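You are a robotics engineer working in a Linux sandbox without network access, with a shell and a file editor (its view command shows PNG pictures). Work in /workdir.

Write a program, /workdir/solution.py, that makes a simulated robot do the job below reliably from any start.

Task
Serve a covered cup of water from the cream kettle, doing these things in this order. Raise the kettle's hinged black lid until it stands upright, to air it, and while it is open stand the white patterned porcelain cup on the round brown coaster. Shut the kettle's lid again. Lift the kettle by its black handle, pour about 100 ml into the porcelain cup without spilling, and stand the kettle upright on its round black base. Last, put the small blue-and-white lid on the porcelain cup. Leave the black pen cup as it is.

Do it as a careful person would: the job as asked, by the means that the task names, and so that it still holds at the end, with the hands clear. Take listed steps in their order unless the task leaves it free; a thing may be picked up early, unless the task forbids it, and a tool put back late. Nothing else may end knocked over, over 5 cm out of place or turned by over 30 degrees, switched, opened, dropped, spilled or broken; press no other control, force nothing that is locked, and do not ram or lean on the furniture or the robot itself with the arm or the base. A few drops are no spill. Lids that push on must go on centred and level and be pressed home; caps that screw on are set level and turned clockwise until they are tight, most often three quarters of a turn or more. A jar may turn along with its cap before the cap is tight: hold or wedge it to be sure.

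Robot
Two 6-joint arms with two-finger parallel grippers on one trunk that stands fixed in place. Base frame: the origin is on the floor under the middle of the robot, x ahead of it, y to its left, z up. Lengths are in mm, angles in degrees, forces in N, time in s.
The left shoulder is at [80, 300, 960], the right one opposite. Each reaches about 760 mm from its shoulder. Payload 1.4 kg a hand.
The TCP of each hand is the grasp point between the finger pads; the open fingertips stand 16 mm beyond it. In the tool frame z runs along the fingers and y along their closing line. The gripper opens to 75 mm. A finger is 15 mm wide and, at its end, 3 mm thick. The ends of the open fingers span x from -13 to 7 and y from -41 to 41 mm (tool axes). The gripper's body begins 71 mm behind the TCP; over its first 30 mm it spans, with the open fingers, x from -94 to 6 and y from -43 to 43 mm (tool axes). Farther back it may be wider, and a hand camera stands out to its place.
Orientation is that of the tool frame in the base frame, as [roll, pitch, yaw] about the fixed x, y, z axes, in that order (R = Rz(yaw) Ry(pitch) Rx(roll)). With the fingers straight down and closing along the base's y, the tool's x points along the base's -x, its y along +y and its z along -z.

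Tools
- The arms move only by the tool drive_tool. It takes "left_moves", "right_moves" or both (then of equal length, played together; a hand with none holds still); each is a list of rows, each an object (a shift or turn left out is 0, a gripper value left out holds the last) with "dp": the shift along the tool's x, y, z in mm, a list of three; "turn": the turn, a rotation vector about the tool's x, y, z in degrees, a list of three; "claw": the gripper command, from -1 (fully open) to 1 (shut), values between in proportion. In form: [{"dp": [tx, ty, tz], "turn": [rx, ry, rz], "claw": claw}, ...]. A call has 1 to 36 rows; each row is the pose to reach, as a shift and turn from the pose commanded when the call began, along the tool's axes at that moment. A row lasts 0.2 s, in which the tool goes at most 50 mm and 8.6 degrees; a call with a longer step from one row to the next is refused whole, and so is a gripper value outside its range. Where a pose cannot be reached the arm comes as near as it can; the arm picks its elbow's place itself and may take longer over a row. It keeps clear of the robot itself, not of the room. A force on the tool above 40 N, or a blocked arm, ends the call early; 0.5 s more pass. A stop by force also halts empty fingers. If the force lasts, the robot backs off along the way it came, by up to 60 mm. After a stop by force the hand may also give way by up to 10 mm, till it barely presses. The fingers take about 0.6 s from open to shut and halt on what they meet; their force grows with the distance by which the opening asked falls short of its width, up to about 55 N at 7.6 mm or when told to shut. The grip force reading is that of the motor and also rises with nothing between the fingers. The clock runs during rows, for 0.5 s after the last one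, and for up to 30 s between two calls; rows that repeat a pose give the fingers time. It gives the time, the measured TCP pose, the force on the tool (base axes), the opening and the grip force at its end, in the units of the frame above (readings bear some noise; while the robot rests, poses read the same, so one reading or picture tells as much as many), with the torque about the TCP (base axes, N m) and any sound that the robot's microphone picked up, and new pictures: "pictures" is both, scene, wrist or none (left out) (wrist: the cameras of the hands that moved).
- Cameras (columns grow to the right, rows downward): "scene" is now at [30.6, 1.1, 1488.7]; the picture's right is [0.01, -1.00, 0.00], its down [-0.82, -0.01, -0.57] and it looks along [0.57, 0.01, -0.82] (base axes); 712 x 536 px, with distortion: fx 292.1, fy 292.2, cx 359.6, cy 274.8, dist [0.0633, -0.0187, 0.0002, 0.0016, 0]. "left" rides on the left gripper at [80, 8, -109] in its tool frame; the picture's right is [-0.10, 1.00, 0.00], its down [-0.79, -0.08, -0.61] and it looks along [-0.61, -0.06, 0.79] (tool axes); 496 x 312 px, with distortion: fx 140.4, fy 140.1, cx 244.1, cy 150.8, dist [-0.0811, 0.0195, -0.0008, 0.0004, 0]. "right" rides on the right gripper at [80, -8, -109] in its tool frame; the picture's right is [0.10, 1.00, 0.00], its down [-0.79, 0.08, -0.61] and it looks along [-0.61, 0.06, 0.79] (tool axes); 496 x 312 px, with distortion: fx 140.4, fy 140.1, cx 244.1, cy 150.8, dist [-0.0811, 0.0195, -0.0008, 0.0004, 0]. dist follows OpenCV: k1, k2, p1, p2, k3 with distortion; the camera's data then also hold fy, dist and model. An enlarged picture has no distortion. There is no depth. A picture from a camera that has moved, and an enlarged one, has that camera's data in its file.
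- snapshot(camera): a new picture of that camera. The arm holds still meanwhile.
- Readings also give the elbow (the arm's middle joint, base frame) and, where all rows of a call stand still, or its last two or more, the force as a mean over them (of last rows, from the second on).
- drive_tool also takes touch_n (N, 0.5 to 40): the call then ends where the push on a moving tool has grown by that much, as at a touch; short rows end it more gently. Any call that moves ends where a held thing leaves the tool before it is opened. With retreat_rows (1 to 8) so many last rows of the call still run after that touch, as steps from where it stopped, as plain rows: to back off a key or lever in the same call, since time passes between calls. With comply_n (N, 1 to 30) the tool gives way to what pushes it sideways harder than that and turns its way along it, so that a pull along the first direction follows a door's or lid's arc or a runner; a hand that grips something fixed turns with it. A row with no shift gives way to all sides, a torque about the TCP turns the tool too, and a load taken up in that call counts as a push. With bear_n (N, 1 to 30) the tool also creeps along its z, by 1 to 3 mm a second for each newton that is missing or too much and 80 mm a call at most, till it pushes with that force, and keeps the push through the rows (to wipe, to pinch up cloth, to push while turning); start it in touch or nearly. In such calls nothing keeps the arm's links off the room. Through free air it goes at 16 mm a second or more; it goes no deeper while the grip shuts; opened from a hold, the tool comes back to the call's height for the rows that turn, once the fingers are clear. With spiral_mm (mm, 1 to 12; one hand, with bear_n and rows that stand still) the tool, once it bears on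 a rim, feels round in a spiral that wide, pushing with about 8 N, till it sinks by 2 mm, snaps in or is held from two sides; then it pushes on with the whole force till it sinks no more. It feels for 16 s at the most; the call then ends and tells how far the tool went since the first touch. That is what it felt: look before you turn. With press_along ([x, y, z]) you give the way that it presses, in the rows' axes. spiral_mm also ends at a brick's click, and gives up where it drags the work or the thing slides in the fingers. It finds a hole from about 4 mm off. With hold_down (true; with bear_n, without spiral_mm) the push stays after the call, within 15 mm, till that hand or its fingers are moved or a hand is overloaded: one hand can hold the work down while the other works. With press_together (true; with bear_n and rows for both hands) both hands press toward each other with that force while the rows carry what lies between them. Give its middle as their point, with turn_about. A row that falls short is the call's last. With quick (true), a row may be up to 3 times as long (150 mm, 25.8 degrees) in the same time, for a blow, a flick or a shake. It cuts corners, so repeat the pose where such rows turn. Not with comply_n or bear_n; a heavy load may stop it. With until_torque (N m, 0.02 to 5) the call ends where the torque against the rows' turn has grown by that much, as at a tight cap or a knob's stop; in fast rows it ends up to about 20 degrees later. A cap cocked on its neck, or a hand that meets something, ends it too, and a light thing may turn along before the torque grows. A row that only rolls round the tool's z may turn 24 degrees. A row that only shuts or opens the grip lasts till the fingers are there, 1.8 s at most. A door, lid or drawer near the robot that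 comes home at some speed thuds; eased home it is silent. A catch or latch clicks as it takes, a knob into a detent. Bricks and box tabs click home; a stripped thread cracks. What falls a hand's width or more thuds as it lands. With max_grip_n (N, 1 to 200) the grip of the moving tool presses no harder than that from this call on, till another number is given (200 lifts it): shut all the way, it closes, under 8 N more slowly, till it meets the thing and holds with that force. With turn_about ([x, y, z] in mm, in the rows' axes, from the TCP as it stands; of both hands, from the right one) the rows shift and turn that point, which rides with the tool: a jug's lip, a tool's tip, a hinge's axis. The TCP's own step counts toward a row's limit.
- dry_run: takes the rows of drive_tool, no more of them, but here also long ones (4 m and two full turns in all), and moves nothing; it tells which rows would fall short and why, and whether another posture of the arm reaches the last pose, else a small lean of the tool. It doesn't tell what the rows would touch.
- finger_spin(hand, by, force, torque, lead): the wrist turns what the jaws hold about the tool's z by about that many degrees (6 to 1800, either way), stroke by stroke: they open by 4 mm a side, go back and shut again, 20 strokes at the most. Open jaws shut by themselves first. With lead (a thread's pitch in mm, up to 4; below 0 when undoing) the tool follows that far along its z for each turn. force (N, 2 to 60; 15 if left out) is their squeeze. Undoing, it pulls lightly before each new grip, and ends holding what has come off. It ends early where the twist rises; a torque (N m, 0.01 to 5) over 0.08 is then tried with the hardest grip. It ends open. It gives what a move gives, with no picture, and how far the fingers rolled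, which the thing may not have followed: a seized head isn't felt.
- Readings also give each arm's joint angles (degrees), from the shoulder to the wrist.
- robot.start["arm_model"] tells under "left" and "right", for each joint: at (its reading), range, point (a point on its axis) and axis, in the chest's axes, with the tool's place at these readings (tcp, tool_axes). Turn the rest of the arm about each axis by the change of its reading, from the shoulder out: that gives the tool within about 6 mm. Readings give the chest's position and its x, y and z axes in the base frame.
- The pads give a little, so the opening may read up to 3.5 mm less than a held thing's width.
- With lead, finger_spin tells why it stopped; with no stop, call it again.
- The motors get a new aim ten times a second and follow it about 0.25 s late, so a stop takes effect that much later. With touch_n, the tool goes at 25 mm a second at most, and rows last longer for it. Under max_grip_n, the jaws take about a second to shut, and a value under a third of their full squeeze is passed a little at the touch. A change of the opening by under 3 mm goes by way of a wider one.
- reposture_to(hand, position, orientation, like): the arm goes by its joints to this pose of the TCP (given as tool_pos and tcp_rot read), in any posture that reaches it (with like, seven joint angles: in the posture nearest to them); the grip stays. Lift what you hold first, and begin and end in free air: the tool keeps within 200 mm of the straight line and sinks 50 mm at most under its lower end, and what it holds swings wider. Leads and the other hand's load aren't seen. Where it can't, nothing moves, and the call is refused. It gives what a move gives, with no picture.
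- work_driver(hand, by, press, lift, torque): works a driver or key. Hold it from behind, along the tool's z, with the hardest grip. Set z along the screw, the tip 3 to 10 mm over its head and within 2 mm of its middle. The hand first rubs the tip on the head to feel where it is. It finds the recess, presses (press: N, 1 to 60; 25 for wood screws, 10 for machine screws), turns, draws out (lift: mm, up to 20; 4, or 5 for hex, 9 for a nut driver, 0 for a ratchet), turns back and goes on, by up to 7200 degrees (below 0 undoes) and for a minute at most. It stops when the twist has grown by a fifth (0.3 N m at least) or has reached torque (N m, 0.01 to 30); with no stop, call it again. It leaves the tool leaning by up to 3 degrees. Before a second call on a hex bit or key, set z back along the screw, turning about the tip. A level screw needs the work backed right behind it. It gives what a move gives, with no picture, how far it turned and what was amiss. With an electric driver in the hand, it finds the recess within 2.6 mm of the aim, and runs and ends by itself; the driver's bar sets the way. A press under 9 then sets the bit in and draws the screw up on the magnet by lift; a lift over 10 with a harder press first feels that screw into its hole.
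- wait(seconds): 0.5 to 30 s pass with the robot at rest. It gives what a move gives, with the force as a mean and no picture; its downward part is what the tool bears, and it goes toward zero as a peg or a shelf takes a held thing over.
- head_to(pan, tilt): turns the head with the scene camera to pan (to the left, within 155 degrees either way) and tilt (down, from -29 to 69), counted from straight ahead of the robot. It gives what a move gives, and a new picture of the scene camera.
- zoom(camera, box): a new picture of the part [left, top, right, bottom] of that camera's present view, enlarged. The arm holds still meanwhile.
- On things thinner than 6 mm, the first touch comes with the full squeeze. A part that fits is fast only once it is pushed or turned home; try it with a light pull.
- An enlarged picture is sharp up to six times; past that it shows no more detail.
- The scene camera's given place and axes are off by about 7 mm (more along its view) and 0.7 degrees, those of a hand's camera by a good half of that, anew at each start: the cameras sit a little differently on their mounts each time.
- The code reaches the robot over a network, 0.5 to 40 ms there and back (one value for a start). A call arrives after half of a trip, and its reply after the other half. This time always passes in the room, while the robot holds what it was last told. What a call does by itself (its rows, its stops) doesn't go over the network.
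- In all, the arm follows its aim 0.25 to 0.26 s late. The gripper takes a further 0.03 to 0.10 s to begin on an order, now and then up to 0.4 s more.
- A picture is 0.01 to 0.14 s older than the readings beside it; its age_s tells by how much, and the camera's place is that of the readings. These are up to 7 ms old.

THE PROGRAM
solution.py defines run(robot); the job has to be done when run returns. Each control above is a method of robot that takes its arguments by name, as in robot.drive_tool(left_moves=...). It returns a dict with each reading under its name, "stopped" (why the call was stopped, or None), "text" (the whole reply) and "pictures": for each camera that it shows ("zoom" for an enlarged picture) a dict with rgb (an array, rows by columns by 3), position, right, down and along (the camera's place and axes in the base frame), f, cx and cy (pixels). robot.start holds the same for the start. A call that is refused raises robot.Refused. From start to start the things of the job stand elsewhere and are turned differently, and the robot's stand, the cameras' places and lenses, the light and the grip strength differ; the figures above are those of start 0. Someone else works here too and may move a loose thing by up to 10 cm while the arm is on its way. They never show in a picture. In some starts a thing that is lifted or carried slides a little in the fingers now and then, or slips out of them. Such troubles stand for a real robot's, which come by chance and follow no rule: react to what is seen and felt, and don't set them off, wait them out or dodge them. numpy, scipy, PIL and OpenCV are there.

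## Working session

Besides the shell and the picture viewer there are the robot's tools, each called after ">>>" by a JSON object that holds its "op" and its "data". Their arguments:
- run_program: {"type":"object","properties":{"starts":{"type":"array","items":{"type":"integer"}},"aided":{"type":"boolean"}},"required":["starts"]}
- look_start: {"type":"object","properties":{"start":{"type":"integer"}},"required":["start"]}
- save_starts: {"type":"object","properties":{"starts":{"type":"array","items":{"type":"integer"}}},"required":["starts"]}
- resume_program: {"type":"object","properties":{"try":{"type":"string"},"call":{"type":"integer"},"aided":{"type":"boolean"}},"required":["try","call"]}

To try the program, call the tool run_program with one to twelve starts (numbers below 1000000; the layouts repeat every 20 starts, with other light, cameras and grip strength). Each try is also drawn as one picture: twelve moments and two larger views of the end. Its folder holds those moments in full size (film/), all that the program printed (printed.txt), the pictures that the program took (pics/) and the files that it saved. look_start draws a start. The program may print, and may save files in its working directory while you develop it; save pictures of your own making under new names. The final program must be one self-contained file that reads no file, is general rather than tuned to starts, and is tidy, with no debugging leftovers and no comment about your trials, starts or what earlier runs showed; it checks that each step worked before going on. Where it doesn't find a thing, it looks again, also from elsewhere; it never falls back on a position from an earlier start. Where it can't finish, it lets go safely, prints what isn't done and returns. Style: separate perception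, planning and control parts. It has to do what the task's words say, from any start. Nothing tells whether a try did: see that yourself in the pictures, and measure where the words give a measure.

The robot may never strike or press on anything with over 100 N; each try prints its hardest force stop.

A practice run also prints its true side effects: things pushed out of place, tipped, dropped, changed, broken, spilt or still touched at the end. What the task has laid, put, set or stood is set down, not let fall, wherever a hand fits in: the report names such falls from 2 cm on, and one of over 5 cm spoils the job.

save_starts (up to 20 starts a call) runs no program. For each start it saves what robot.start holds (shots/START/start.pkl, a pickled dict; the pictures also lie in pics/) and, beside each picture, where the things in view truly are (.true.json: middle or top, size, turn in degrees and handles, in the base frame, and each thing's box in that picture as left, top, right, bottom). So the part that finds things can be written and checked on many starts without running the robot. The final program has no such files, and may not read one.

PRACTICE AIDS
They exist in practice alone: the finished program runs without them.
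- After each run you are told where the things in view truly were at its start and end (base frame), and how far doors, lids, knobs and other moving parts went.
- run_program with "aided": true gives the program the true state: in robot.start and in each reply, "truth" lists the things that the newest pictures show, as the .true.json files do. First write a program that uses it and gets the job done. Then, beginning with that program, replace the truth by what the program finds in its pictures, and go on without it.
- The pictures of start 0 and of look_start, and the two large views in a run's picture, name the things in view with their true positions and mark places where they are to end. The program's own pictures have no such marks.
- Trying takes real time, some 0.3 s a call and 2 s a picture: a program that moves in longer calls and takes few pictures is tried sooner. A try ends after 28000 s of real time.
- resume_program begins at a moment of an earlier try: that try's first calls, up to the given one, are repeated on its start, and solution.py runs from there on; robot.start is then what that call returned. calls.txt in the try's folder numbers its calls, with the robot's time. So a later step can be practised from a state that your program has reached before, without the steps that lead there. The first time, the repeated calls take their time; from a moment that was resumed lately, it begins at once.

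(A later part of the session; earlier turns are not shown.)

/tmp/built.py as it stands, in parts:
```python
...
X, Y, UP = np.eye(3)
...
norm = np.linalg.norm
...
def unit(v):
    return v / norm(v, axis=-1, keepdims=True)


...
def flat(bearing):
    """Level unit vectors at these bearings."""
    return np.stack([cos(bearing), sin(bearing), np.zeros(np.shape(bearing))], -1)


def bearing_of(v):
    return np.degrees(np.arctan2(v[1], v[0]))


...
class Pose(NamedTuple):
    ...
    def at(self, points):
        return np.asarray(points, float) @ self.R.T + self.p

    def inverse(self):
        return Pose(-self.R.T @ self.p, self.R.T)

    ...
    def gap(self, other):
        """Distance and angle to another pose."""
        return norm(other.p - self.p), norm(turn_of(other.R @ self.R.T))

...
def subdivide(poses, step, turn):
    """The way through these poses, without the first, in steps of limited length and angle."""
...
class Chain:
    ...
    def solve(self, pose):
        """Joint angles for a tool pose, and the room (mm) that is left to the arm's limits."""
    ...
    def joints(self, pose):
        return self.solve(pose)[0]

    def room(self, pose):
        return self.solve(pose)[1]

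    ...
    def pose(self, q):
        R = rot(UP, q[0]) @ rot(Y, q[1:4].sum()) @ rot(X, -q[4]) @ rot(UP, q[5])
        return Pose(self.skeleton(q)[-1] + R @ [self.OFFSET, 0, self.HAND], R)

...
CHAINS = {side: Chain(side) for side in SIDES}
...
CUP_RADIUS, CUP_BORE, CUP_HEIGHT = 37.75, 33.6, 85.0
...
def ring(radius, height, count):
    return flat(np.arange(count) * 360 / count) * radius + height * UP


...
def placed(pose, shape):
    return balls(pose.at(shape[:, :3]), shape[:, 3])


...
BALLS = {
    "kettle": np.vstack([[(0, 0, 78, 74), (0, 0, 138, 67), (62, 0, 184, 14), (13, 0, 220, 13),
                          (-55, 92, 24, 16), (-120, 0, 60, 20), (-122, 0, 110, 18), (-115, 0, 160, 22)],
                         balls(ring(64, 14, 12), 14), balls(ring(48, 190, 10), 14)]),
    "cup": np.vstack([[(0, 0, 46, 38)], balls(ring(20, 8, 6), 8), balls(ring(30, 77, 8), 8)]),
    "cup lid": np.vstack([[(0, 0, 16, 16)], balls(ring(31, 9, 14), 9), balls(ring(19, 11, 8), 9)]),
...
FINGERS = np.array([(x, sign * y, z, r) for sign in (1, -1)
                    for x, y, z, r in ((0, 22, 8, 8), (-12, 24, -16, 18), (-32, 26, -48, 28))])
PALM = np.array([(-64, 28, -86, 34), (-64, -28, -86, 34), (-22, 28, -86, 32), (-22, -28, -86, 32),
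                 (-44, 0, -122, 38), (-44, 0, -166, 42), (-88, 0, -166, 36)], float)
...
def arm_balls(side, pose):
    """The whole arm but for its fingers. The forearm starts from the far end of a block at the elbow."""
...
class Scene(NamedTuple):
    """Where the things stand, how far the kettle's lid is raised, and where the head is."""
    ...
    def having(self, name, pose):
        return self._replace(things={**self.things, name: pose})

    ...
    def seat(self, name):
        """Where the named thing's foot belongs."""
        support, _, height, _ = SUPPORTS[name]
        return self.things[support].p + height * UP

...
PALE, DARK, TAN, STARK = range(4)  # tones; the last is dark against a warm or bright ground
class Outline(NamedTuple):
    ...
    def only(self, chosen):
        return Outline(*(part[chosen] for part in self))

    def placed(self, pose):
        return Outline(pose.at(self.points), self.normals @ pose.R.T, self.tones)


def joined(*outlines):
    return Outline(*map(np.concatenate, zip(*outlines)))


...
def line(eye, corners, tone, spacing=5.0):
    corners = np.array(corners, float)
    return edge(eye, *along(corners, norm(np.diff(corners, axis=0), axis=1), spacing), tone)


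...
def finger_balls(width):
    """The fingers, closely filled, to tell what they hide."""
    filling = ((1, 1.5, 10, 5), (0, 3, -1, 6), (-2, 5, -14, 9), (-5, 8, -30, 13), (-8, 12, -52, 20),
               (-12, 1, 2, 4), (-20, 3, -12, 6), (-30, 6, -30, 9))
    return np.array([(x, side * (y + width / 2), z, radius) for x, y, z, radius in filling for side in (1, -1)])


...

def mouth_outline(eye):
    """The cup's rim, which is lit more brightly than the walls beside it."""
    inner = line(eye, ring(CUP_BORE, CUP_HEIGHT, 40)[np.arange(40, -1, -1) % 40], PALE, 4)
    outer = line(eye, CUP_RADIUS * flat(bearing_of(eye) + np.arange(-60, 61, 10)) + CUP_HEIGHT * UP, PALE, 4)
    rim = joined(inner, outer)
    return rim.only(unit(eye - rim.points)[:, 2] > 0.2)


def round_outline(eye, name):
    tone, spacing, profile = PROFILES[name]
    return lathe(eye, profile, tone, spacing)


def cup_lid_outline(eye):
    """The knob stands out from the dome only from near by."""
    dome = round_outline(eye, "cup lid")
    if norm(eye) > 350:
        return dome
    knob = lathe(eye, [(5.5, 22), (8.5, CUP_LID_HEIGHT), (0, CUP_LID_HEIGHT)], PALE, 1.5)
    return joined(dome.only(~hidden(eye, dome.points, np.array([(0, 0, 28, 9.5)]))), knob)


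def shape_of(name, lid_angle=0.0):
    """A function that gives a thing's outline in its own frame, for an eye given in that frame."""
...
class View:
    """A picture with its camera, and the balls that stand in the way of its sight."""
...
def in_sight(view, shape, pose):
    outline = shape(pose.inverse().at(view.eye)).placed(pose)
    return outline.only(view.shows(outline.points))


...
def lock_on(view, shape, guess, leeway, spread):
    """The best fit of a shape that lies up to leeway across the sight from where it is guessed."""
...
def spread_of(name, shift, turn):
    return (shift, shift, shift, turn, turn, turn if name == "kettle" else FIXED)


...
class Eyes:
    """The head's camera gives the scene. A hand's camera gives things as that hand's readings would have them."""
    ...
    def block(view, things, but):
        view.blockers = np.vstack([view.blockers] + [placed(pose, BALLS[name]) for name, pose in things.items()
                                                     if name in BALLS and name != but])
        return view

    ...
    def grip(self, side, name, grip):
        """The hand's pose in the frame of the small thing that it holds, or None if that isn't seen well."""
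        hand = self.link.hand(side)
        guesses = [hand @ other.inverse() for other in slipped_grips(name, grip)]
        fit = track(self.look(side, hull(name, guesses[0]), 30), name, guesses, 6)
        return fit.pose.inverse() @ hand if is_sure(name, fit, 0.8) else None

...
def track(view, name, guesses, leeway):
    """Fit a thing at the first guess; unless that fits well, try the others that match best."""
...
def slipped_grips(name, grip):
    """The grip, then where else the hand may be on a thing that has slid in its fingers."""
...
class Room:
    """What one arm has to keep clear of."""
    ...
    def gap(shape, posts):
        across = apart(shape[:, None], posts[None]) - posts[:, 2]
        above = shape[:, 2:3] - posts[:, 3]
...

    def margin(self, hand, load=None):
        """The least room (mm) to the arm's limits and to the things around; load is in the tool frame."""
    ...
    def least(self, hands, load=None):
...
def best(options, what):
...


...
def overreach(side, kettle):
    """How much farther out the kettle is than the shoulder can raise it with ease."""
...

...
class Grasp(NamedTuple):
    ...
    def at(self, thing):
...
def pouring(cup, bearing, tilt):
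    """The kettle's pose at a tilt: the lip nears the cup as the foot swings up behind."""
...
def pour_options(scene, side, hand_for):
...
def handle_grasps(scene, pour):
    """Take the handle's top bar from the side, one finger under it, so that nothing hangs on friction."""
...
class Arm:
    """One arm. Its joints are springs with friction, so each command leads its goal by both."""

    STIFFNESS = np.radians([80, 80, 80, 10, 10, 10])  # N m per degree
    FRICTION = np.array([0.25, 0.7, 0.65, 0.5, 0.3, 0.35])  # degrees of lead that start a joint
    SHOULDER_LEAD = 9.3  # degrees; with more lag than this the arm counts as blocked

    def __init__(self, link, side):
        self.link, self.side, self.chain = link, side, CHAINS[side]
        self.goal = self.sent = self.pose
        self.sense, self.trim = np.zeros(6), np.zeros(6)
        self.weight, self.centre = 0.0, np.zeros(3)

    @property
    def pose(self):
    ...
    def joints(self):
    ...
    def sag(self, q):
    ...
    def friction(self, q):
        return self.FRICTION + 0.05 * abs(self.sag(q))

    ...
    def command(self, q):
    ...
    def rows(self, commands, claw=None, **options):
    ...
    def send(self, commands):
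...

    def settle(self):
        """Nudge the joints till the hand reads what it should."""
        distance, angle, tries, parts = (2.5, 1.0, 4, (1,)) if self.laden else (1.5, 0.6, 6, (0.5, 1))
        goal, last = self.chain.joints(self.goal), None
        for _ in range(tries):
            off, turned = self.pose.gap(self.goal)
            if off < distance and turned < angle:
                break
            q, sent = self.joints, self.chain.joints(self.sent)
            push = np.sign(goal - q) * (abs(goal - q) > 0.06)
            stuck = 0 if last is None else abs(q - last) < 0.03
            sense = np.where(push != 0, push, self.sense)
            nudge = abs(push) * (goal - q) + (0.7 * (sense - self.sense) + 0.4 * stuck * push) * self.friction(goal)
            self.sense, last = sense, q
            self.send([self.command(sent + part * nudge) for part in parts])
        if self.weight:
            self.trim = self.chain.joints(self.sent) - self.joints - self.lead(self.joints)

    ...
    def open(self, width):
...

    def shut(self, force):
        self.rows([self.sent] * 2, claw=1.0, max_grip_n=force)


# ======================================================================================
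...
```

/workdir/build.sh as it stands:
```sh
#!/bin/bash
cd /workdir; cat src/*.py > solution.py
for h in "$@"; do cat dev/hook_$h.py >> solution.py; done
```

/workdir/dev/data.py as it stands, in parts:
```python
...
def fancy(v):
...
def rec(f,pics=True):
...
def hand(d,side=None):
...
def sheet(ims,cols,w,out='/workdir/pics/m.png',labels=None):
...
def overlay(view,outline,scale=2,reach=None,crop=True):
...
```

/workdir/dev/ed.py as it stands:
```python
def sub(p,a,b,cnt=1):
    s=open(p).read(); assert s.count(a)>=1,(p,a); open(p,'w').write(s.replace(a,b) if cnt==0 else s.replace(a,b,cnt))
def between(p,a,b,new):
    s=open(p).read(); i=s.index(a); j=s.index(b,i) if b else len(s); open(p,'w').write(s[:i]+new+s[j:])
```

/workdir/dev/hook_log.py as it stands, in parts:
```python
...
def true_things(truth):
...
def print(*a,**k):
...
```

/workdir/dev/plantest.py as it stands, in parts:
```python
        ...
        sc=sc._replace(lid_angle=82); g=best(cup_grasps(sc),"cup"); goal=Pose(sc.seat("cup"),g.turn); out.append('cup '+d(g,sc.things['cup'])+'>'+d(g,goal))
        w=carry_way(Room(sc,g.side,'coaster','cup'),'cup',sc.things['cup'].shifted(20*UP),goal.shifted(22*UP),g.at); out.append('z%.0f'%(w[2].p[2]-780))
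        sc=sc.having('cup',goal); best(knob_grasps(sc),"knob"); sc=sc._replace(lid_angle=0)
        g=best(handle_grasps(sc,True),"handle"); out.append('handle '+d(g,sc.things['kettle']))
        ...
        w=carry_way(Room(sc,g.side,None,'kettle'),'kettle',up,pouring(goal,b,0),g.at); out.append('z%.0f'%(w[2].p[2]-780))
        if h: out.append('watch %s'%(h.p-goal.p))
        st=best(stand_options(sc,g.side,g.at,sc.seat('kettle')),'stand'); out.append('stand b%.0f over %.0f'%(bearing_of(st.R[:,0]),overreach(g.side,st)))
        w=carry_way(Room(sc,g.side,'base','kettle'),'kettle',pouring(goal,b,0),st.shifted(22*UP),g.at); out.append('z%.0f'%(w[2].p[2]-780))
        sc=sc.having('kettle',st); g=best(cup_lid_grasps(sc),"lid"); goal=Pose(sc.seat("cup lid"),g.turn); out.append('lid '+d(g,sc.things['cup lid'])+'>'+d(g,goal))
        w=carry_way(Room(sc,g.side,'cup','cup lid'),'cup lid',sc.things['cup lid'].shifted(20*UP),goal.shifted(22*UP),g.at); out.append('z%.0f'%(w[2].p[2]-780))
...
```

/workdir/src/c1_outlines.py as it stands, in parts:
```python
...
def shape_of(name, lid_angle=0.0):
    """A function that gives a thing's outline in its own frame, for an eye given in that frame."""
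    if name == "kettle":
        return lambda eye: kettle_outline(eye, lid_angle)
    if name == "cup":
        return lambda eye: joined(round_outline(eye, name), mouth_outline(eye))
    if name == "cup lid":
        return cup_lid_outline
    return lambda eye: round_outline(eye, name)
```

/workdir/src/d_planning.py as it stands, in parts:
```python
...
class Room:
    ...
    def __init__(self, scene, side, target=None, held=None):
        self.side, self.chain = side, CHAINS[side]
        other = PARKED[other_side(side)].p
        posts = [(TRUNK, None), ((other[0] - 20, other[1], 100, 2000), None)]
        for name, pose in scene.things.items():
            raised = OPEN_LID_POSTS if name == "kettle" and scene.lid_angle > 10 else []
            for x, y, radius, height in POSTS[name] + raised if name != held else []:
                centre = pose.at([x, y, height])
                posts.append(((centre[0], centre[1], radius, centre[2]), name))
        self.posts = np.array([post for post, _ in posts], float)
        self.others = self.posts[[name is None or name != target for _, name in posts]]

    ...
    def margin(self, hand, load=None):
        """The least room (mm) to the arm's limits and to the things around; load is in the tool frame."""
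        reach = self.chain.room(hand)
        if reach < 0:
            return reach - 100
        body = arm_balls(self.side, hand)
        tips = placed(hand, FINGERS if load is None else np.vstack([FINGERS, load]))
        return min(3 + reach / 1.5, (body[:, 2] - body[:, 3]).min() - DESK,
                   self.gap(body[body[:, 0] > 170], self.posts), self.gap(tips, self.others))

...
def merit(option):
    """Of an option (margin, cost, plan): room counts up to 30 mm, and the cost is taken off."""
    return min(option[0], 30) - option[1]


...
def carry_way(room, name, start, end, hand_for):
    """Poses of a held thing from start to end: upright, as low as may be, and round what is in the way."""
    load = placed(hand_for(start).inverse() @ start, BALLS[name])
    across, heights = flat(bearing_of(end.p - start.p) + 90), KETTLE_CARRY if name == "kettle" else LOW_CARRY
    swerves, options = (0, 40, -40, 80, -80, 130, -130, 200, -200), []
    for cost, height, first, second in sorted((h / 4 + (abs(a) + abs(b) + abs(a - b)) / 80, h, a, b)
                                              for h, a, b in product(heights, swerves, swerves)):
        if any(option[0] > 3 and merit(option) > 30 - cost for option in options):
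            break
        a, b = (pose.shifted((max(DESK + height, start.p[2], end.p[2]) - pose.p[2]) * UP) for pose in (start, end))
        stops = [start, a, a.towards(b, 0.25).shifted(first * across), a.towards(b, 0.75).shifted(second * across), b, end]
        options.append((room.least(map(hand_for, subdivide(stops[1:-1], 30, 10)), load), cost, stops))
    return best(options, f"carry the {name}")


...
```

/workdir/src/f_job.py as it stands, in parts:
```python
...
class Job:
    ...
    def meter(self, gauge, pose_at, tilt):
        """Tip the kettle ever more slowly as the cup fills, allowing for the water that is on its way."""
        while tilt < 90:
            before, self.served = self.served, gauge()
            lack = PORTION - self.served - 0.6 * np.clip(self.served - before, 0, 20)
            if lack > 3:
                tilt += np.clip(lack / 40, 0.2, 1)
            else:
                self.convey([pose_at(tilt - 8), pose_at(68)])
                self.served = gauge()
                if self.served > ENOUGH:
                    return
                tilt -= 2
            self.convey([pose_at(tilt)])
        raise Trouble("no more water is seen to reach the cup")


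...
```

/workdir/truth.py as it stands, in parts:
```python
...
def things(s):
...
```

View /workdir/pics/m.png

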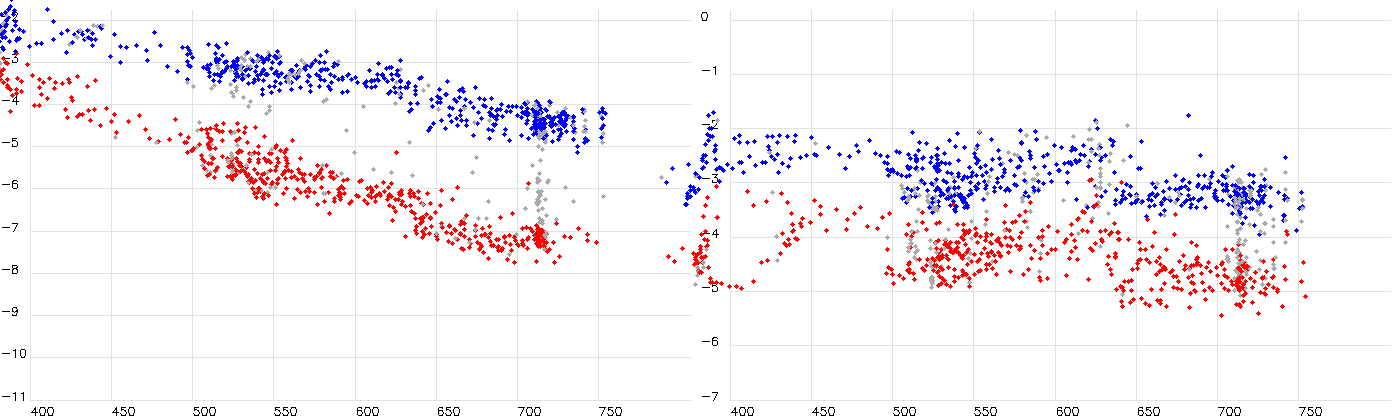

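```bash
cd /workdir && exec 2>&1; cat > dev/ed_tmp.py <<'E'
exec(open('dev/ed.py').read())
O,E3,P,C,J=('src/'+n+'.py' for n in ('c1_outlines','c3_eyes','d_planning','e_control','f_job'))
sub(C,'''    FRICTION = np.array([0.25, 0.7, 0.65, 0.5, 0.3, 0.35])  # degrees of lead that start a joint
''','''    FRICTION = np.array([0.18, 0.6, 0.38, 0.38, 0.2, 0.28])  # degrees of lead that keep a joint sliding
    BINDING = np.array([0, 0.14, 0.09, 0.05, 0.05, 0.05])  # more of that for each degree of sag
''')
sub(C,'self.FRICTION + 0.05 * abs(self.sag(q))','self.FRICTION + self.BINDING * abs(self.sag(q))')
between(C,'    def settle','        if self.weight:','''    def settle(self):
        """Nudge the joints till the hand reads what it should, as nearly as their sticking and slipping allows."""
        goal, last = self.chain.joints(self.goal), np.inf
        for allowed in np.linspace(1.8, 3.0, 5) + self.laden:
            distance, angle = self.pose.gap(self.goal)
            if distance < allowed and angle < allowed / 2.5:
                break
            q, sent = self.joints, self.chain.joints(self.sent)
            push = np.sign(goal - q) * (abs(goal - q) > 0.12)
            sense, stuck = np.where(push != 0, push, self.sense), abs(q - last) < 0.08
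            nudge = abs(push) * (goal - q) + (0.8 * (sense - self.sense) + 0.3 * stuck * push) * self.friction(goal)
            self.sense, last = sense, q
            self.send([self.command(sent + part * nudge) for part in ((1,) if self.laden else (0.5, 1, 1))])
''')
sub(C,'''    def shut(self, force):
        self.rows([self.sent] * 2,''','''    def shut(self, force):
        """With no lead left in the joints, lest the hand creep on."""
        self.sense = np.zeros(6)
        self.rows([self.pose] * 2,''')
between(O,'def mouth_outline','def round_outline','''def near_arc(eye, radius, height):
    return line(eye, radius * flat(bearing_of(eye) + np.arange(-60, 61, 10)) + height * UP, PALE, 4)


def mouth_outline(eye):
    """The cup's rim, which is lit more brightly than the walls beside it."""
    inner = line(eye, ring(CUP_BORE, CUP_HEIGHT, 40)[np.arange(40, -1, -1) % 40], PALE, 4)
    rim = joined(inner, near_arc(eye, CUP_RADIUS, CUP_HEIGHT))
    return rim.only(unit(eye - rim.points)[:, 2] > 0.2)


''')
sub(O,'"""The knob stands out from the dome only from near by."""','"""The knob and the upper edge of the brim stand out from the dome only from near by."""')
sub(O,'9.5)]))), knob)','9.5)]))), knob, near_arc(eye, 39.2, 7.4))')
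E
python3 dev/ed_tmp.py; cat > dev/retest.py <<'E'
# re-run recorded hand-camera fits: retest.py RUNGLOB name
exec(open('/workdir/dev/data.py').read())
ims=[];lab=[];S=[]
for f in sorted(glob.glob('/workdir/runs/%s/d*_close_up.pkl'%sys.argv[1])+glob.glob('/workdir/runs/%s/d*_grip.pkl'%sys.argv[1])):
    d=rec(f,False)
    if d['args'][1]!=sys.argv[2]: continue
    d=rec(f); A=[fancy(x) for x in d['args']]; cam,name=A[:2]; h=hand(d,cam)
    v=View(d['pics'][0],h.R@d['shifts'][cam]); v.blockers=np.vstack([placed(h,finger_balls(d['reading'][cam+'_width'])),placed(h,PALM[2:4])])
    if d['kind']=='grip':
        fit=track(v,name,[h@g.inverse() for g in slipped_grips(name,A[2])],6); old=h@d['res'].inverse() if d['res'] else None
    else:
        Eyes.block(v,d['kw'].get('others',{}),name); fit=lock_on(v,shape_of(name,A[4] if len(A)>4 else 0),A[2],A[3],spread_of(name,A[3],A[3]/5)); old=d['res']
    top=[0,0,30]; diff=fit.pose.at(top)-old.at(top) if old else np.ones(3)*99; S.append((fit.score,norm(diff)))
    if norm(diff)>2 or fit.score<.62:
        print(f[14:-4],'%.2f'%fit.score,diff); ims.append(overlay(v,in_sight(v,shape_of(name),fit.pose),1)); lab.append(f[18:-4])
print(len(S),np.round(np.percentile(np.array(S),[0,10,50,90,100],axis=0).T*100))
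if ims: sheet(ims[:12],4,340,labels=lab)
E
python3 dev/retest.py '034_*' 'cup lid'
```

```text
034_start10/d105_close_up 0.81 [-3.5 -0.3 -0.1]
034_start10/d106_close_up 0.84 [-3.6 -0.6  0.2]
034_start10/d107_close_up 0.86 [-4.1 -0.6  0.3]
034_start14/d117_close_up 0.84 [-6.5 -0.9  1.4]
034_start17/d126_close_up 0.85 [-4.2 -2.1 -0.2]
034_start17/d127_close_up 0.85 [-4.2 -1.9  0.1]
66 [[ 65.  77.  84.  88.  94.]
 [  1.  12.  20. 120. 669.]]
```

View /workdir/pics/m.png

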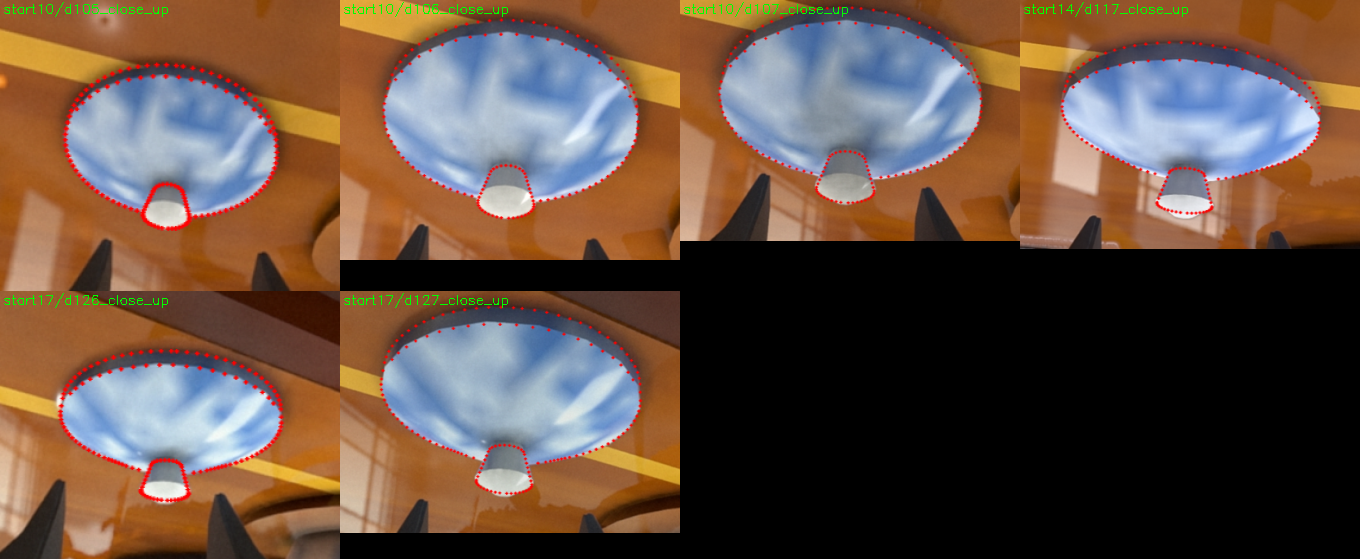

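```bash
cd /workdir && cat > dev/water.sh <<'E'
for r in runs/$1_*; do echo -n "${r:9} "; grep ' water ' $r/log.txt | awk '{if($8>0||p>0)printf "%s/%.0f ", $7,$8; p=$8; c=$4}END{print c}'; done
E
bash dev/water.sh 034; grep -v '^    #' runs/034_start17/log.txt | grep -B4 -A12 '>>> While' | cut -c1-170; for s in 0 2 4 8 9 10 14 15 16 17; do grep ' repo .* W 11.5' runs/034_start$s/log.txt | awk -v s=$s '{z=$NF; sub(/\]/,"",z); if(z+0<-12) print s,$1,$2,z}'; done | tr '\n' ';'
```

```text
start0 82.6/37 83.2/52 84.9/72 84.9/93 67.3/107 scene
start10 82.6/15 83.5/49 84.6/72 85.2/93 69.0/107 scene
start14 82.8/36 83.6/57 84.5/75 84.7/92 67.8/103 scene
start15 83.0/41 83.9/60 84.4/80 84.8/97 66.7/104 scene
start16 83.1/51 84.3/70 84.5/86 84.6/101 67.5/107 scene
start17 83.6/52 83.8/71 85.1/90 66.8/100 right
start2 82.8/37 84.1/58 84.8/81 85.3/95 68.0/108 scene
start4 83.8/49 84.3/69 84.9/88 68.2/102 right
start8 82.9/37 83.8/59 84.8/79 84.7/99 67.5/105 right
start9 83.0/47 84.0/65 85.0/88 67.7/99 scene
d053 155.2 close_up left kettle 0.86/0.81 moved [5.9 3.3 5.9] [ 2.6  0.4 -0.3] 0.2s 
d054 163.0 close_up left kettle 0.85/0.71 moved [-1.4 -1.3  0.1] [ 0.1 -0.1 -0.1] 0.1s 
d055 164.5 close_up left kettle 0.80/0.59 moved [1.  2.5 0.2] [ 0.  -0.   0.1] 0.1s 
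d056 173.8 follow kettle 0.70/0.37 err [-1.3 -4.2 -4.3] [-0.5  0.5 -0.3] moved [ -3.6 -19.1 -17.3] [-0.1  9.3  3.7] tilt 8.5  1.7s 
>>> While trying to pour the water: the kettle has slipped in the fingers.
d057 173.8 follow kettle 0.71/0.37 err [-2.  -4.5 -4. ] [-0.5  0.6 -0.2] moved [-0.7 -0.3  0.4] [ 0.1 -0.   0.1] tilt 8.4  0.1s 
d058 180.5 follow kettle 0.70/0.40 err [-3.  -3.8 -4.7] [-0.5  0.9  0.1] moved [-1.  -1.6 -0.7] [ 0.4  0.  -0.1] tilt 0.2  0.1s 
d059 182.3 follow kettle 0.70/0.42 err [-2.2 -4.  -3. ] [-0.6  0.7 -0.2] moved [ 0.9 -0.4  2.4] [-0.3  0.1 -0.2] tilt 1.6  0.2s 
d060 184.7 follow kettle 0.74/0.38 err [-2.2 -3.2 -4.1] [-0.2  0.6  0.4] moved [ 0.3  0.8 -0.2] [-0.1 -0.2  0.3] tilt 0.1  0.1s 
d061 202.9 confirm kettle scene 0.81/1.00 at [663.2 216.6 775.4] lid 0 err [ 0.2 -3.4 -4.5] [-0.3  0.1 -0.2] 0.3s 
d062 202.9 confirm cup scene 0.91/1.00 at [552.2  20.9 788.6] err [-2.8 -3.1  1.1] 0.1s 
d063 202.9 confirm cup lid scene 0.98/1.00 at [ 486.6 -136.1  778.7] err [-2.4 -3.1 -1.3] 0.1s 
d064 202.9 confirm coaster scene 0.99/0.79 at [547.7  16.2 780.2] err [-2.3 -3.8  0.2] 0.1s 
d065 202.9 confirm base scene 0.75/0.74 at [748.   35.9 776.4] err [-2.  -4.1 -3.6] 0.1s 
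d066 202.9 confirm pen cup scene 0.59/1.00 at [ 566.  -289.2  775.2] err [ 1.  -4.2 -4.8] 0.1s 
d067 212.7 confirm kettle scene 0.77/0.68 at [664.  217.6 774.9] lid 0 err [ 0.6 -2.5 -5. ] [-0.1  0.1  0.2] 0.3s 
d068 212.7 close_up left kettle 0.86/0.82 moved [6.2 3.2 5.6] [ 2.8  0.4 -0.3] 0.2s 
0 #175 179.7 -27.4;0 #177 181.2 -15.5;0 #178 181.9 -13.4;8 #258 240.8 -12.4;8 #259 241.6 -34.4;8 #260 242.4 -42.1;9 #205 204.3 -13.2;10 #181 181.4 -13.2;14 #190 195.1 -12.7;
```

```bash
cd /workdir && sed -n '/#255 /,/#265 /p' runs/034_start8/log.txt | cut -c1-230; sed -n '/#171 /,/#180 /p' runs/034_start0/log.txt | cut -c1-230
```

```text
    #255 239.0 repo l [ 345.1   32.5 1048.2] F [ 0.   2.1 -4.7] w 23.5 56.8   q [-52.1, -9.66, 159.25, -64.78, 6.46, 73.41] lead [-0.32, -2.12, -2.57, -15.68, -0.07, 4.73] W 11.5 goalerr [ 0.6  0.7 -1.9]
    #256 239.8 repo l [ 341.1   29.4 1038.2] F [ 0.4  0.8 -5. ] w 23.5 57.2   q [-53.16, -5.99, 160.76, -69.7, 6.86, 78.75] lead [-0.25, -1.78, -2.42, -16.32, -0.14, 5.26] W 11.5 goalerr [-0.1  0.3 -2.4]
d090 239.8 follow kettle 0.61/0.66 err [-3.1  6.2  0.9] [0.2 1.  0.1] moved [-2.5 -0.3  0.2] [ 0.4  0.4 -0.5] tilt 10.2  0.2s 
    #258 240.8 repo l [ 339.1   26.3 1021. ] F [-1.4  2.7 -4.4] w 23.5 57.0   q [-53.86, -2.07, 161.71, -72.54, 7.16, 82.25] lead [-0.16, -2.04, -2.32, -15.16, -0.13, 5.76] W 11.5 goalerr [ -0.3  -1.  -12.4]
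    #259 241.6 repo l [337.5  24.5 991. ] F [-0.6  0.6 -2.9] w 23.5 57.1   q [-54.23, 2.69, 162.7, -73.48, 7.1, 85.96] lead [-0.28, -2.75, -2.38, -14.22, 0.09, 6.01] W 11.5 goalerr [ -0.3  -1.2 -34.4]
    #260 242.4 repo l [335.2  20.1 974.7] F [ 0.5  0.4 -1.9] w 23.4 57.3   q [-54.9, 6.71, 162.87, -75.35, 7.09, 89.68] lead [-0.02, -2.44, -1.85, -12.35, 0.2, 6.15] W 11.5 goalerr [ -1.2  -4.1 -42.1]
    #261 250.3 driv r [ 327.8 -368.  1047.8] F [ 2.9 -0.1  2.1] w 75.0 0.1  
    #262 252.8 driv r [ 237.3 -389.7 1029.9] F [-0.1  0.9 -1.4] w 75.0 0.0  
d091 252.8 confirm base scene 0.83/1.00 at [821.  212.4 780.8] err [-5.   5.4  0.8] 0.1s 
    #264 254.5 repo l [ 335.6   18.5 1011.8] F [  0.6   0.5 -15.7] w 23.4 57.0   q [-54.84, 1.52, 161.8, -74.63, 6.75, 89.85] lead [-0.03, -3.25, -3.05, -13.07, 0.06, 6.05] W 11.5 goalerr [-0.5 -4.3 -1.9]
    #265 255.3 repo l [ 334.5   20.3 1008.9] F [ -0.3   0.3 -14.7] w 23.4 57.5   q [-54.95, -1.42, 161.62, -68.99, 7.05, 89.95] lead [0.02, -3.64, -3.63, -12.29, 0.14, 6.25] W 11.5 goalerr [-1.2 -1.2 -1.1]
    #171 177.1 repo r [ 748.3 -111.4 1041.2] F [ -1.6   0.6 -11.4] w 24.0 54.7   q [14.91, 52.21, 70.15, -32.56, -13.11, 88.45] lead [-0.35, -4.59, -5.24, -16.93, 0.54, 7.1] W 11.5 goalerr [-0.6  0.8  2.2]
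    #172 177.8 repo r [ 764.5 -128.1 1039.3] F [-14.3  -3.6 -11.7] w 24.0 54.3   q [12.47, 55.52, 64.56, -30.49, -9.56, 88.43] lead [-0.18, -4.82, -5.4, -16.18, 0.23, 6.97] W 11.5 goalerr [-0.1 -0.6  0.5]
d059 177.8 follow kettle 0.72/0.80 err [-7.4 -4.7 -0.6] [-0.  -0.2 -0.2] moved [ 0.7 -1.1  0.6] [ 0.3 -0.2 -0.2] tilt 0.5  0.2s 
    #174 178.8 repo r [ 779.6 -141.5 1038.1] F [-19.2  -4.4 -12.4] w 24.0 55.3   q [10.54, 59.21, 57.97, -27.88, -6.71, 87.82] lead [-0.22, -5.14, -5.0, -16.02, 0.41, 6.36] W 11.5 goalerr [ 0.8 -0.4 -0.2]
    #175 179.7 repo r [ 767.7 -153.4 1010.9] F [ 12.4   3.4 -15.1] w 24.0 55.1   q [9.01, 57.66, 66.62, -34.19, -3.41, 87.91] lead [-0.22, -7.75, -3.79, -17.72, 0.21, 6.67] W 11.5 goalerr [  2.7   0.6 -27.4]
    #176 180.4 repo r [ 764.7 -154.8 1029. ] F [ 13.8   2.8 -14. ] w 24.0 55.1   q [8.8, 55.79, 67.3, -34.4, -2.86, 87.93] lead [-0.28, -7.43, -3.37, -17.17, 0.14, 6.69] W 11.5 goalerr [ 2.   1.4 -9.3]
    #177 181.2 repo r [ 758.  -162.4 1022.8] F [ 14.7   3.3 -13.1] w 24.0 54.8   q [7.82, 54.21, 70.81, -35.31, -0.91, 87.9] lead [-0.17, -7.71, -3.14, -17.49, -0.15, 6.89] W 11.5 goalerr [  2.7   0.7 -15.5]
    #178 181.9 repo r [ 751.3 -168.9 1024.9] F [ 11.9   1.7 -13.7] w 24.0 54.4   q [7.14, 52.25, 73.91, -36.36, 0.07, 87.9] lead [-0.24, -7.35, -3.15, -17.71, 0.24, 7.01] W 11.5 goalerr [  2.4   0.2 -13.4]
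    #179 182.6 repo r [ 746.8 -170.9 1040.2] F [ 10.1   2.1 -15.1] w 24.0 54.9   q [6.91, 50.18, 75.08, -36.46, 0.53, 87.91] lead [-0.29, -7.23, -3.28, -16.67, 0.32, 7.04] W 11.5 goalerr [0.2 0.3 1.9]
    #180 183.4 repo r [ 737.6 -180.7 1035.2] F [ 12.5   1.2 -13.3] w 24.0 54.5   q [5.63, 48.24, 79.09, -37.73, 2.89, 87.92] lead [-0.17, -7.36, -3.33, -16.81, 0.22, 7.21] W 11.5 goalerr [ 0.4 -0.8 -3.1]
```

```bash
cd /workdir && exec 2>&1; cat > dev/ed_tmp.py <<'E'
exec(open('dev/ed.py').read())
O,E3,P,C,J=('src/'+n+'.py' for n in ('c1_outlines','c3_eyes','d_planning','e_control','f_job'))
sub(J,'if lack > 3:','if lack > 8:')
sub(P,'''        self.side, self.chain = side, CHAINS[side]
        other''','''        self.side, self.chain = side, CHAINS[side]
        self.wrist_sag = 18 if held == "kettle" else 0  # degrees of the joint's range that the load takes up
        other''')
sub(P,'''        reach = self.chain.room(hand)
''','''        joints, reach = self.chain.solve(hand)
        reach = min(reach, 2 * (joints[3] - self.chain.LOW[3] - self.wrist_sag))
''')
sub(P,'''        options.append((room.least(map(hand_for''','''        if name == "kettle":
            cost += max(overreach(room.side, stop) - overreach(room.side, end) for stop in stops[2:]) / 3
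        options.append((room.least(map(hand_for''')
sub('dev/plantest.py',"out.append('z%.0f'%(w[2].p[2]-780))\n        if h","out.append('z%.0f o%.0f m%.0f'%(w[2].p[2]-780,max(overreach(g.side,x) for x in w),Room(sc,g.side,None,'kettle').least(map(g.at,subdivide(w[1:-1],20,10)),placed(g.grip.inverse(),BALLS['kettle']))))\n        if h")
E
python3 dev/ed_tmp.py; ./build.sh log; cd /tmp; (python3 /workdir/dev/plantest.py 0 1 2 3 4 5 6 7 8 9 > /tmp/p1.txt &  python3 /workdir/dev/plantest.py 10 11 12 13 14 15 16 17 18 19 > /tmp/p2.txt; wait); cat /tmp/p1.txt /tmp/p2.txt | sed 's/knob.*handle//; s/| lid r.*| z115//; s/| lid l.*| z115//' | cut -c1-200
```

```text
0  r h2 p-0 R56 | over 78>23 | b130 v1.0 | z125 o23 m33 | stand b60 over 94 | z52  1s
1  r h2 p-0 R56 | over 35>0 | b130 v1.0 | z52 o42 m18 | stand b50 over 46 | z52  2s
2  r h2 p-0 R56 | over 78>0 | b140 v1.0 | z52 o7 m11 | stand b60 over 94 | z52  1s
3  l h2 p-0 R52 | over 0>0 | b30 v0.0 | z125 o0 m21 | watch [   2.1 -102.2  324.7] | stand b30 over 94 | z125  4s
4  l h2 p-0 R56 | over 0>0 | b40 v0.2 | z52 o0 m6 | watch [ 50.1 -82.2 321.6] | stand b20 over 86 | z125  3s
5  r h2 p-0 R56 | over 62>0 | b130 v1.0 | z125 o0 m32 | stand b60 over 61 | z52  1s
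6  l h2 p-0 R56 | over 0>0 | b40 v0.0 | z125 o0 m31 | watch [ 36.7 -85.7 321.6] | stand b30 over 99 | z125  3s
7  l h2 p-0 R56 | over 0>0 | b20 v0.0 | z125 o0 m22 | watch [  8.8 -98.  324.7] | stand b30 over 99 | z75  4s
8  l h2 p-0 R34 | over 0>0 | b30 v0.0 | z125 o0 m22 | watch [   3.6 -101.2  324.7] | stand b40 over 102 | z75  3s
9  r h2 p-0 R56 | over 78>0 | b130 v1.0 | z125 o0 m32 | stand b60 over 94 | z52  1s
10  r h2 p-0 R56 | over 62>0 | b130 v1.0 | z125 o0 m28 | stand b60 over 61 | z52  1s
11  r h2 p-0 R56 | over 78>47 | b110 v1.0 | z125 o47 m32 | stand b60 over 94 | z75  2s
12  l h-1 p-0 R40 | over 0>0 | b-150 v1.0 | z52 o0 m21 | stand b-90 over 97 | z52  1s
13  r h2 p-0 R56 | over 78>0 | b130 v1.0 | z125 o0 m32 | stand b60 over 94 | z52  1s
14  r h2 p-0 R56 | over 78>0 | b120 v1.0 | z125 o0 m32 | stand b60 over 94 | z75  1s
15  r h2 p-0 R41 | over 0>0 | b140 v1.0 | z52 o0 m15 | stand b60 over 103 | z52  2s
16  r h2 p-0 R56 | over 78>0 | b130 v1.0 | z125 o0 m23 | stand b60 over 94 | z52  2s
17  l h2 p-0 R56 | over 0>0 | b40 v0.0 | z125 o0 m24 | watch [ 40.4 -84.6 321.6] | stand b20 over 67 | z125  2s
18  r h2 p-0 R56 | over 78>23 | b120 v1.0 | z125 o23 m32 | stand b60 over 94 | z75  1s
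19  r h2 p-0 R56 | over 62>0 | b130 v1.0 | z125 o0 m32 | stand b60 over 61 | z52  1s
```

```bash
cd /workdir && exec 2>&1; cat > dev/ed_tmp.py <<'E'
exec(open('dev/ed.py').read())
P='src/d_planning.py'
sub(P,'reach = min(reach, 2 * (joints[3]','reach = min(reach, 8 * (joints[3]')
sub(P,'''room counts up to 30 mm, and the cost is taken off."""
    return min(option[0], 30) - option[1]''','''room counts up to 30 mm, its first half twice, and the cost is taken off."""
    return min(option[0], 30) + min(option[0] - 15, 0) - option[1]''')
E
python3 dev/ed_tmp.py; ./build.sh log; cd /tmp; (python3 /workdir/dev/plantest.py 0 1 2 3 4 5 6 7 8 9 > /tmp/p1.txt &  python3 /workdir/dev/plantest.py 10 11 12 13 14 15 16 17 18 19 > /tmp/p2.txt; wait); cat /tmp/p1.txt /tmp/p2.txt | sed 's/| cup.*handle//; s/| lid r.*| z115//; s/| lid l.*| z115//' | cut -c1-200
```

```text
0 knob r h20 p2 R13  r h2 p-0 R56 | over 78>23 | b130 v1.0 | z125 o23 m33 | stand b70 over 94 | z52  1s
1 knob l h0 p6 R108  r h2 p-0 R56 | over 35>0 | b130 v1.0 | z52 o42 m18 | stand b90 over 46 | z52  2s
2 knob r h20 p2 R13  r h2 p-0 R56 | over 78>0 | b140 v1.0 | z52 o7 m11 | stand b70 over 94 | z52  2s
3 knob l h0 p15 R130  l h2 p-0 R52 | over 0>0 | b30 v0.0 | z125 o0 m21 | watch [   2.1 -102.2  324.7] | stand b40 over 94 | z75  3s
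4 knob l h0 p15 R117  l h2 p-0 R56 | over 0>0 | b30 v0.0 | z75 o0 m15 | watch [ 50.1 -82.2 321.6] | stand b40 over 86 | z125  2s
5 knob l h5 p15 R97  r h2 p-0 R56 | over 62>0 | b130 v1.0 | z125 o0 m32 | stand b90 over 61 | z52  1s
6 knob l h0 p15 R84  l h2 p-0 R56 | over 0>0 | b40 v0.0 | z125 o0 m31 | watch [ 36.7 -85.7 321.6] | stand b40 over 99 | z125  2s
7 knob l h0 p15 R84  l h2 p-0 R56 | over 0>0 | b20 v0.0 | z125 o0 m22 | watch [  8.8 -98.  324.7] | stand b40 over 99 | z75  3s
8 knob l h0 p15 R131  l h12 p-0 R38 | over 0>0 | b30 v0.0 | z125 o0 m22 | watch [   3.6 -101.2  324.7] | stand b50 over 102 | z125  3s
9 knob r h20 p2 R13  r h12 p-0 R56 | over 78>0 | b90 v1.0 | z125 o0 m32 | stand b70 over 94 | z52  1s
10 knob l h5 p15 R97  r h2 p-0 R56 | over 62>0 | b130 v1.0 | z125 o0 m28 | stand b90 over 61 | z52  1s
11 knob r h20 p2 R13  r h2 p-0 R56 | over 78>47 | b110 v1.0 | z125 o47 m32 | stand b70 over 94 | z75  1s
12 knob l h1 p15 R56  l h-1 p-0 R40 | over 0>0 | b-150 v1.0 | z52 o0 m30 | stand b-100 over 97 | z52  1s
13 knob r h20 p2 R13  r h12 p-0 R56 | over 78>0 | b90 v1.0 | z125 o0 m32 | stand b70 over 94 | z52  1s
14 knob r h20 p2 R13  r h2 p-0 R56 | over 78>0 | b120 v1.0 | z125 o0 m32 | stand b70 over 94 | z75  1s
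15 knob r h0 p15 R91  r h2 p-0 R41 | over 0>0 | b140 v1.0 | z52 o0 m15 | stand b60 over 103 | z52  1s
16 knob r h20 p2 R13  r h2 p-0 R56 | over 78>0 | b130 v1.0 | z125 o0 m23 | stand b70 over 94 | z52  2s
17 knob l h0 p15 R127  l h2 p-0 R56 | over 0>0 | b40 v0.0 | z125 o0 m24 | watch [ 40.4 -84.6 321.6] | stand b50 over 67 | z125  2s
18 knob r h20 p2 R13  r h2 p-0 R56 | over 78>23 | b120 v1.0 | z125 o23 m32 | stand b70 over 94 | z75  1s
19 knob l h5 p15 R97  r h2 p-0 R56 | over 62>0 | b130 v1.0 | z125 o0 m32 | stand b90 over 61 | z52  1s
```

```bash
cd /workdir && exec 2>&1; cat > dev/ed_tmp.py <<'E'
exec(open('dev/ed.py').read())
sub('dev/plantest.py',"        if h: out.append","        if os.environ.get('V'): print('  ',[round(Room(sc,g.side,None,'kettle').margin(g.at(x),placed(g.grip.inverse(),BALLS['kettle']))) for x in [w[0]]+subdivide(w[1:-1],30,10)+[w[-1]]])\n        if h: out.append")
sub('dev/plantest.py',"        sc=sc.having('kettle',st)","        if os.environ.get('V'): print('  >',[round(Room(sc,g.side,None,'kettle').margin(g.at(x),placed(g.grip.inverse(),BALLS['kettle']))) for x in [w[0]]+subdivide(w[1:-1],30,10)+[w[-1]]])\n        sc=sc.having('kettle',st)")
E
python3 dev/ed_tmp.py; cd /tmp; V=1 python3 /workdir/dev/plantest.py 1 2 4 15 16 | sed 's/knob.*handle//; s/| lid r.*| z115//; s/| lid l.*| z115//' | cut -c1-200
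```

```text
   [40, 34, 30, 30, 30, 28, 23, 30, 29, 20, 23, 18, 27, 26, 26]
  > [26, 31, 27, 30, 30, 30, 30, 30, 30, 16]
1  r h2 p-0 R56 | over 35>0 | b130 v1.0 | z52 o42 m18 | stand b90 over 46 | z52  2s
   [40, 40, 29, 27, 27, 30, 30, 30, 24, 20, 16, 11, 11]
  > [11, 22, 30, 30, 30, 30, 30, 30, 30, 16]
2  r h2 p-0 R56 | over 78>0 | b140 v1.0 | z52 o7 m11 | stand b70 over 94 | z52  2s
   [40, 40, 40, 40, 40, 40, 39, 38, 38, 38, 37, 27, 23, 19, 18, 16, 18, 25, 24, 22]
  > [22, 37, 32, 32, 32, 32, 32, 32, 32, 35, 40, 40, 28, 16]
4  l h2 p-0 R56 | over 0>0 | b30 v0.0 | z75 o0 m15 | watch [ 50.1 -82.2 321.6] | stand b40 over 86 | z125  2s
   [40, 40, 40, 40, 30, 25, 32, 28, 16, 17, 16, 23, 15, 15]
  > [15, 27, 39, 40, 40, 35, 30, 30, 30, 30, 30, 30, 30, 16]
15  r h2 p-0 R41 | over 0>0 | b140 v1.0 | z52 o0 m15 | stand b60 over 103 | z52  1s
   [37, 40, 40, 37, 33, 32, 32, 32, 32, 36, 35, 23, 32]
  > [32, 34, 30, 30, 30, 30, 30, 30, 30, 16]
16  r h2 p-0 R56 | over 78>0 | b130 v1.0 | z125 o0 m23 | stand b70 over 94 | z52  2s
```

```bash
cd /workdir && for s in 0 2 4 8 9 10 14 15 16 17; do echo -n "$s: "; grep ' repo .* W 11.5' runs/034_start$s/log.txt | sed 's/.* q \[\([^]]*\)\] lead \[\([^]]*\)\].*/\1, \2/' | awk -F', ' 'BEGIN{m=99;c=99}{if($4<m)m=$4; if($4+$10<c)c=$4+$10}END{print m,c}'; done | tr '\n' ';'; cat > /tmp/po.py <<'E'
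import sys; sys.argv=['x']
exec(open('/workdir/dev/plantest.py').read())
for s in (2,15,4,7):
    T=true_things(things(s).values()); th={n:T[n] for n in ('kettle','cup','cup lid','coaster','base','pen cup') if n in T}
    sc=Scene(th,0,np.array([35,0,1495.])); sc=sc.having('cup',Pose(sc.seat('cup'))); g=best(handle_grasps(sc,True),'')
    print(s,[(b,round(m),round(c),round(min(CHAINS[g.side].joints(g.at(pouring(sc.things['cup'],b,t)))[3] for t in (0,30,60,84)))) for m,c,b in pour_options(sc,g.side,g.at)])
E
cd /tmp; python3 po.py
```

```text
0: -57.4 -67.8;2: -55.11 -72.23;4: -74.17 -87.53;8: -75.35 -87.7;9: -55.23 -71.71;10: -55.56 -75;14: -48.62 -67.74;15: -73.16 -84.51;16: -64.93 -79.19;17: -70.18 -86.09;2 [(40, 3, 74, -70), (50, 6, 30, -69), (90, 6, 7, -66), (120, 4, 8, -46), (140, 11, 10, -36)]
15 [(140, 15, 11, -36), (150, 7, 24, -30)]
4 [(10, 5, 29, -70), (20, 18, 27, -67), (30, 22, 26, -63), (40, 9, 20, -57), (50, 4, 23, -49), (60, 5, 25, -40)]
7 [(10, 5, 52, -68), (20, 6, 29, -68), (50, 9, 25, -69), (60, 34, 19, -64), (70, 18, 18, -58), (80, 24, 24, -51), (90, 22, 26, -42), (100, 21, 27, -38)]
```

```bash
cd /workdir && cat > /tmp/po.py <<'E'
import sys; sys.argv=['x']
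exec(open('/workdir/dev/plantest.py').read())
def why(room,hand,load):
    q,reach=room.chain.solve(hand); body=arm_balls(room.side,hand); tips=placed(hand,np.vstack([FINGERS,load]))
    o=[(3+reach/1.5,'reach%s'%np.round(q)),(3+8*(q[3]+70)/1.5,'wrist')]
    for nm,sh,posts in (('body',body[body[:,0]>170],room.posts),('tips',tips,room.others)):
        for k in range(len(sh)):
            for p in posts: o.append((room.gap(sh[k:k+1],p[None]),'%s%d-post%s'%(nm,k,np.round(p))))
    return min(o)
for s,bs in ((2,(80,90,100,140)),(15,(80,100,140)),(4,(30,40,60))):
    T=true_things(things(s).values()); th={n:T[n] for n in ('kettle','cup','cup lid','coaster','base','pen cup') if n in T}
    sc=Scene(th,0,np.array([35,0,1495.])); sc=sc.having('cup',Pose(sc.seat('cup'))); g0=best(handle_grasps(sc,True),'')
    for m,c,g in handle_grasps(sc,True):
      if g.side==g0.side:
        print(s,g.side,'margin %.0f cost %.0f'%(m,c))
        room=Room(sc,g.side,'cup','kettle')
        for b in bs: r=min((*why(room,g.at(pouring(sc.things['cup'],b,t)),placed(g.grip.inverse(),BALLS['kettle'])),t) for t in (0,15,30,45,60,84,94)); print('   ',b,round(r[0]),*r[1:])
E
cd /tmp; python3 po.py
```

```text
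2 right margin 11 cost 22
    80 1 wrist 0
    90 6 tips22-post[ 615. -435.   38.  886.] 30
    100 -12 tips11-post[ 615. -435.   38.  886.] 0
    140 11 reach[-14.  72.  38. -21.  66.  90.] 0
2 right margin 6 cost 21
    80 5 wrist 0
    90 6 tips22-post[ 615. -435.   38.  886.] 30
    100 -12 tips11-post[ 615. -435.   38.  886.] 0
    140 -11 reach[-14.  77.  14.  12.  76.  63.] 15
15 right margin 15 cost 17
    80 -3 wrist 0
    100 -14 tips11-post[ 515. -535.   38.  886.] 0
    140 15 reach[-27.  57.  68. -36.  79.  90.] 0
15 right margin 3 cost 17
    80 3 wrist 0
    100 -14 tips11-post[ 515. -535.   38.  886.] 0
    140 -14 reach[-27.  72.  14.  66.  86.  14.] 15
4 left margin 22 cost 31
    30 22 body14-post[   0.    0.  130. 2000.] 0
    40 9 body14-post[   0.    0.  130. 2000.] 0
    60 5 body14-post[   0.    0.  130. 2000.] 15
4 left margin 7 cost 30
    30 8 body12-post[   0.    0.  130. 2000.] 0
    40 7 body14-post[   0.    0.  130. 2000.] 0
    60 -1 body6-post[ 220. -390.  100. 2000.] 0
```

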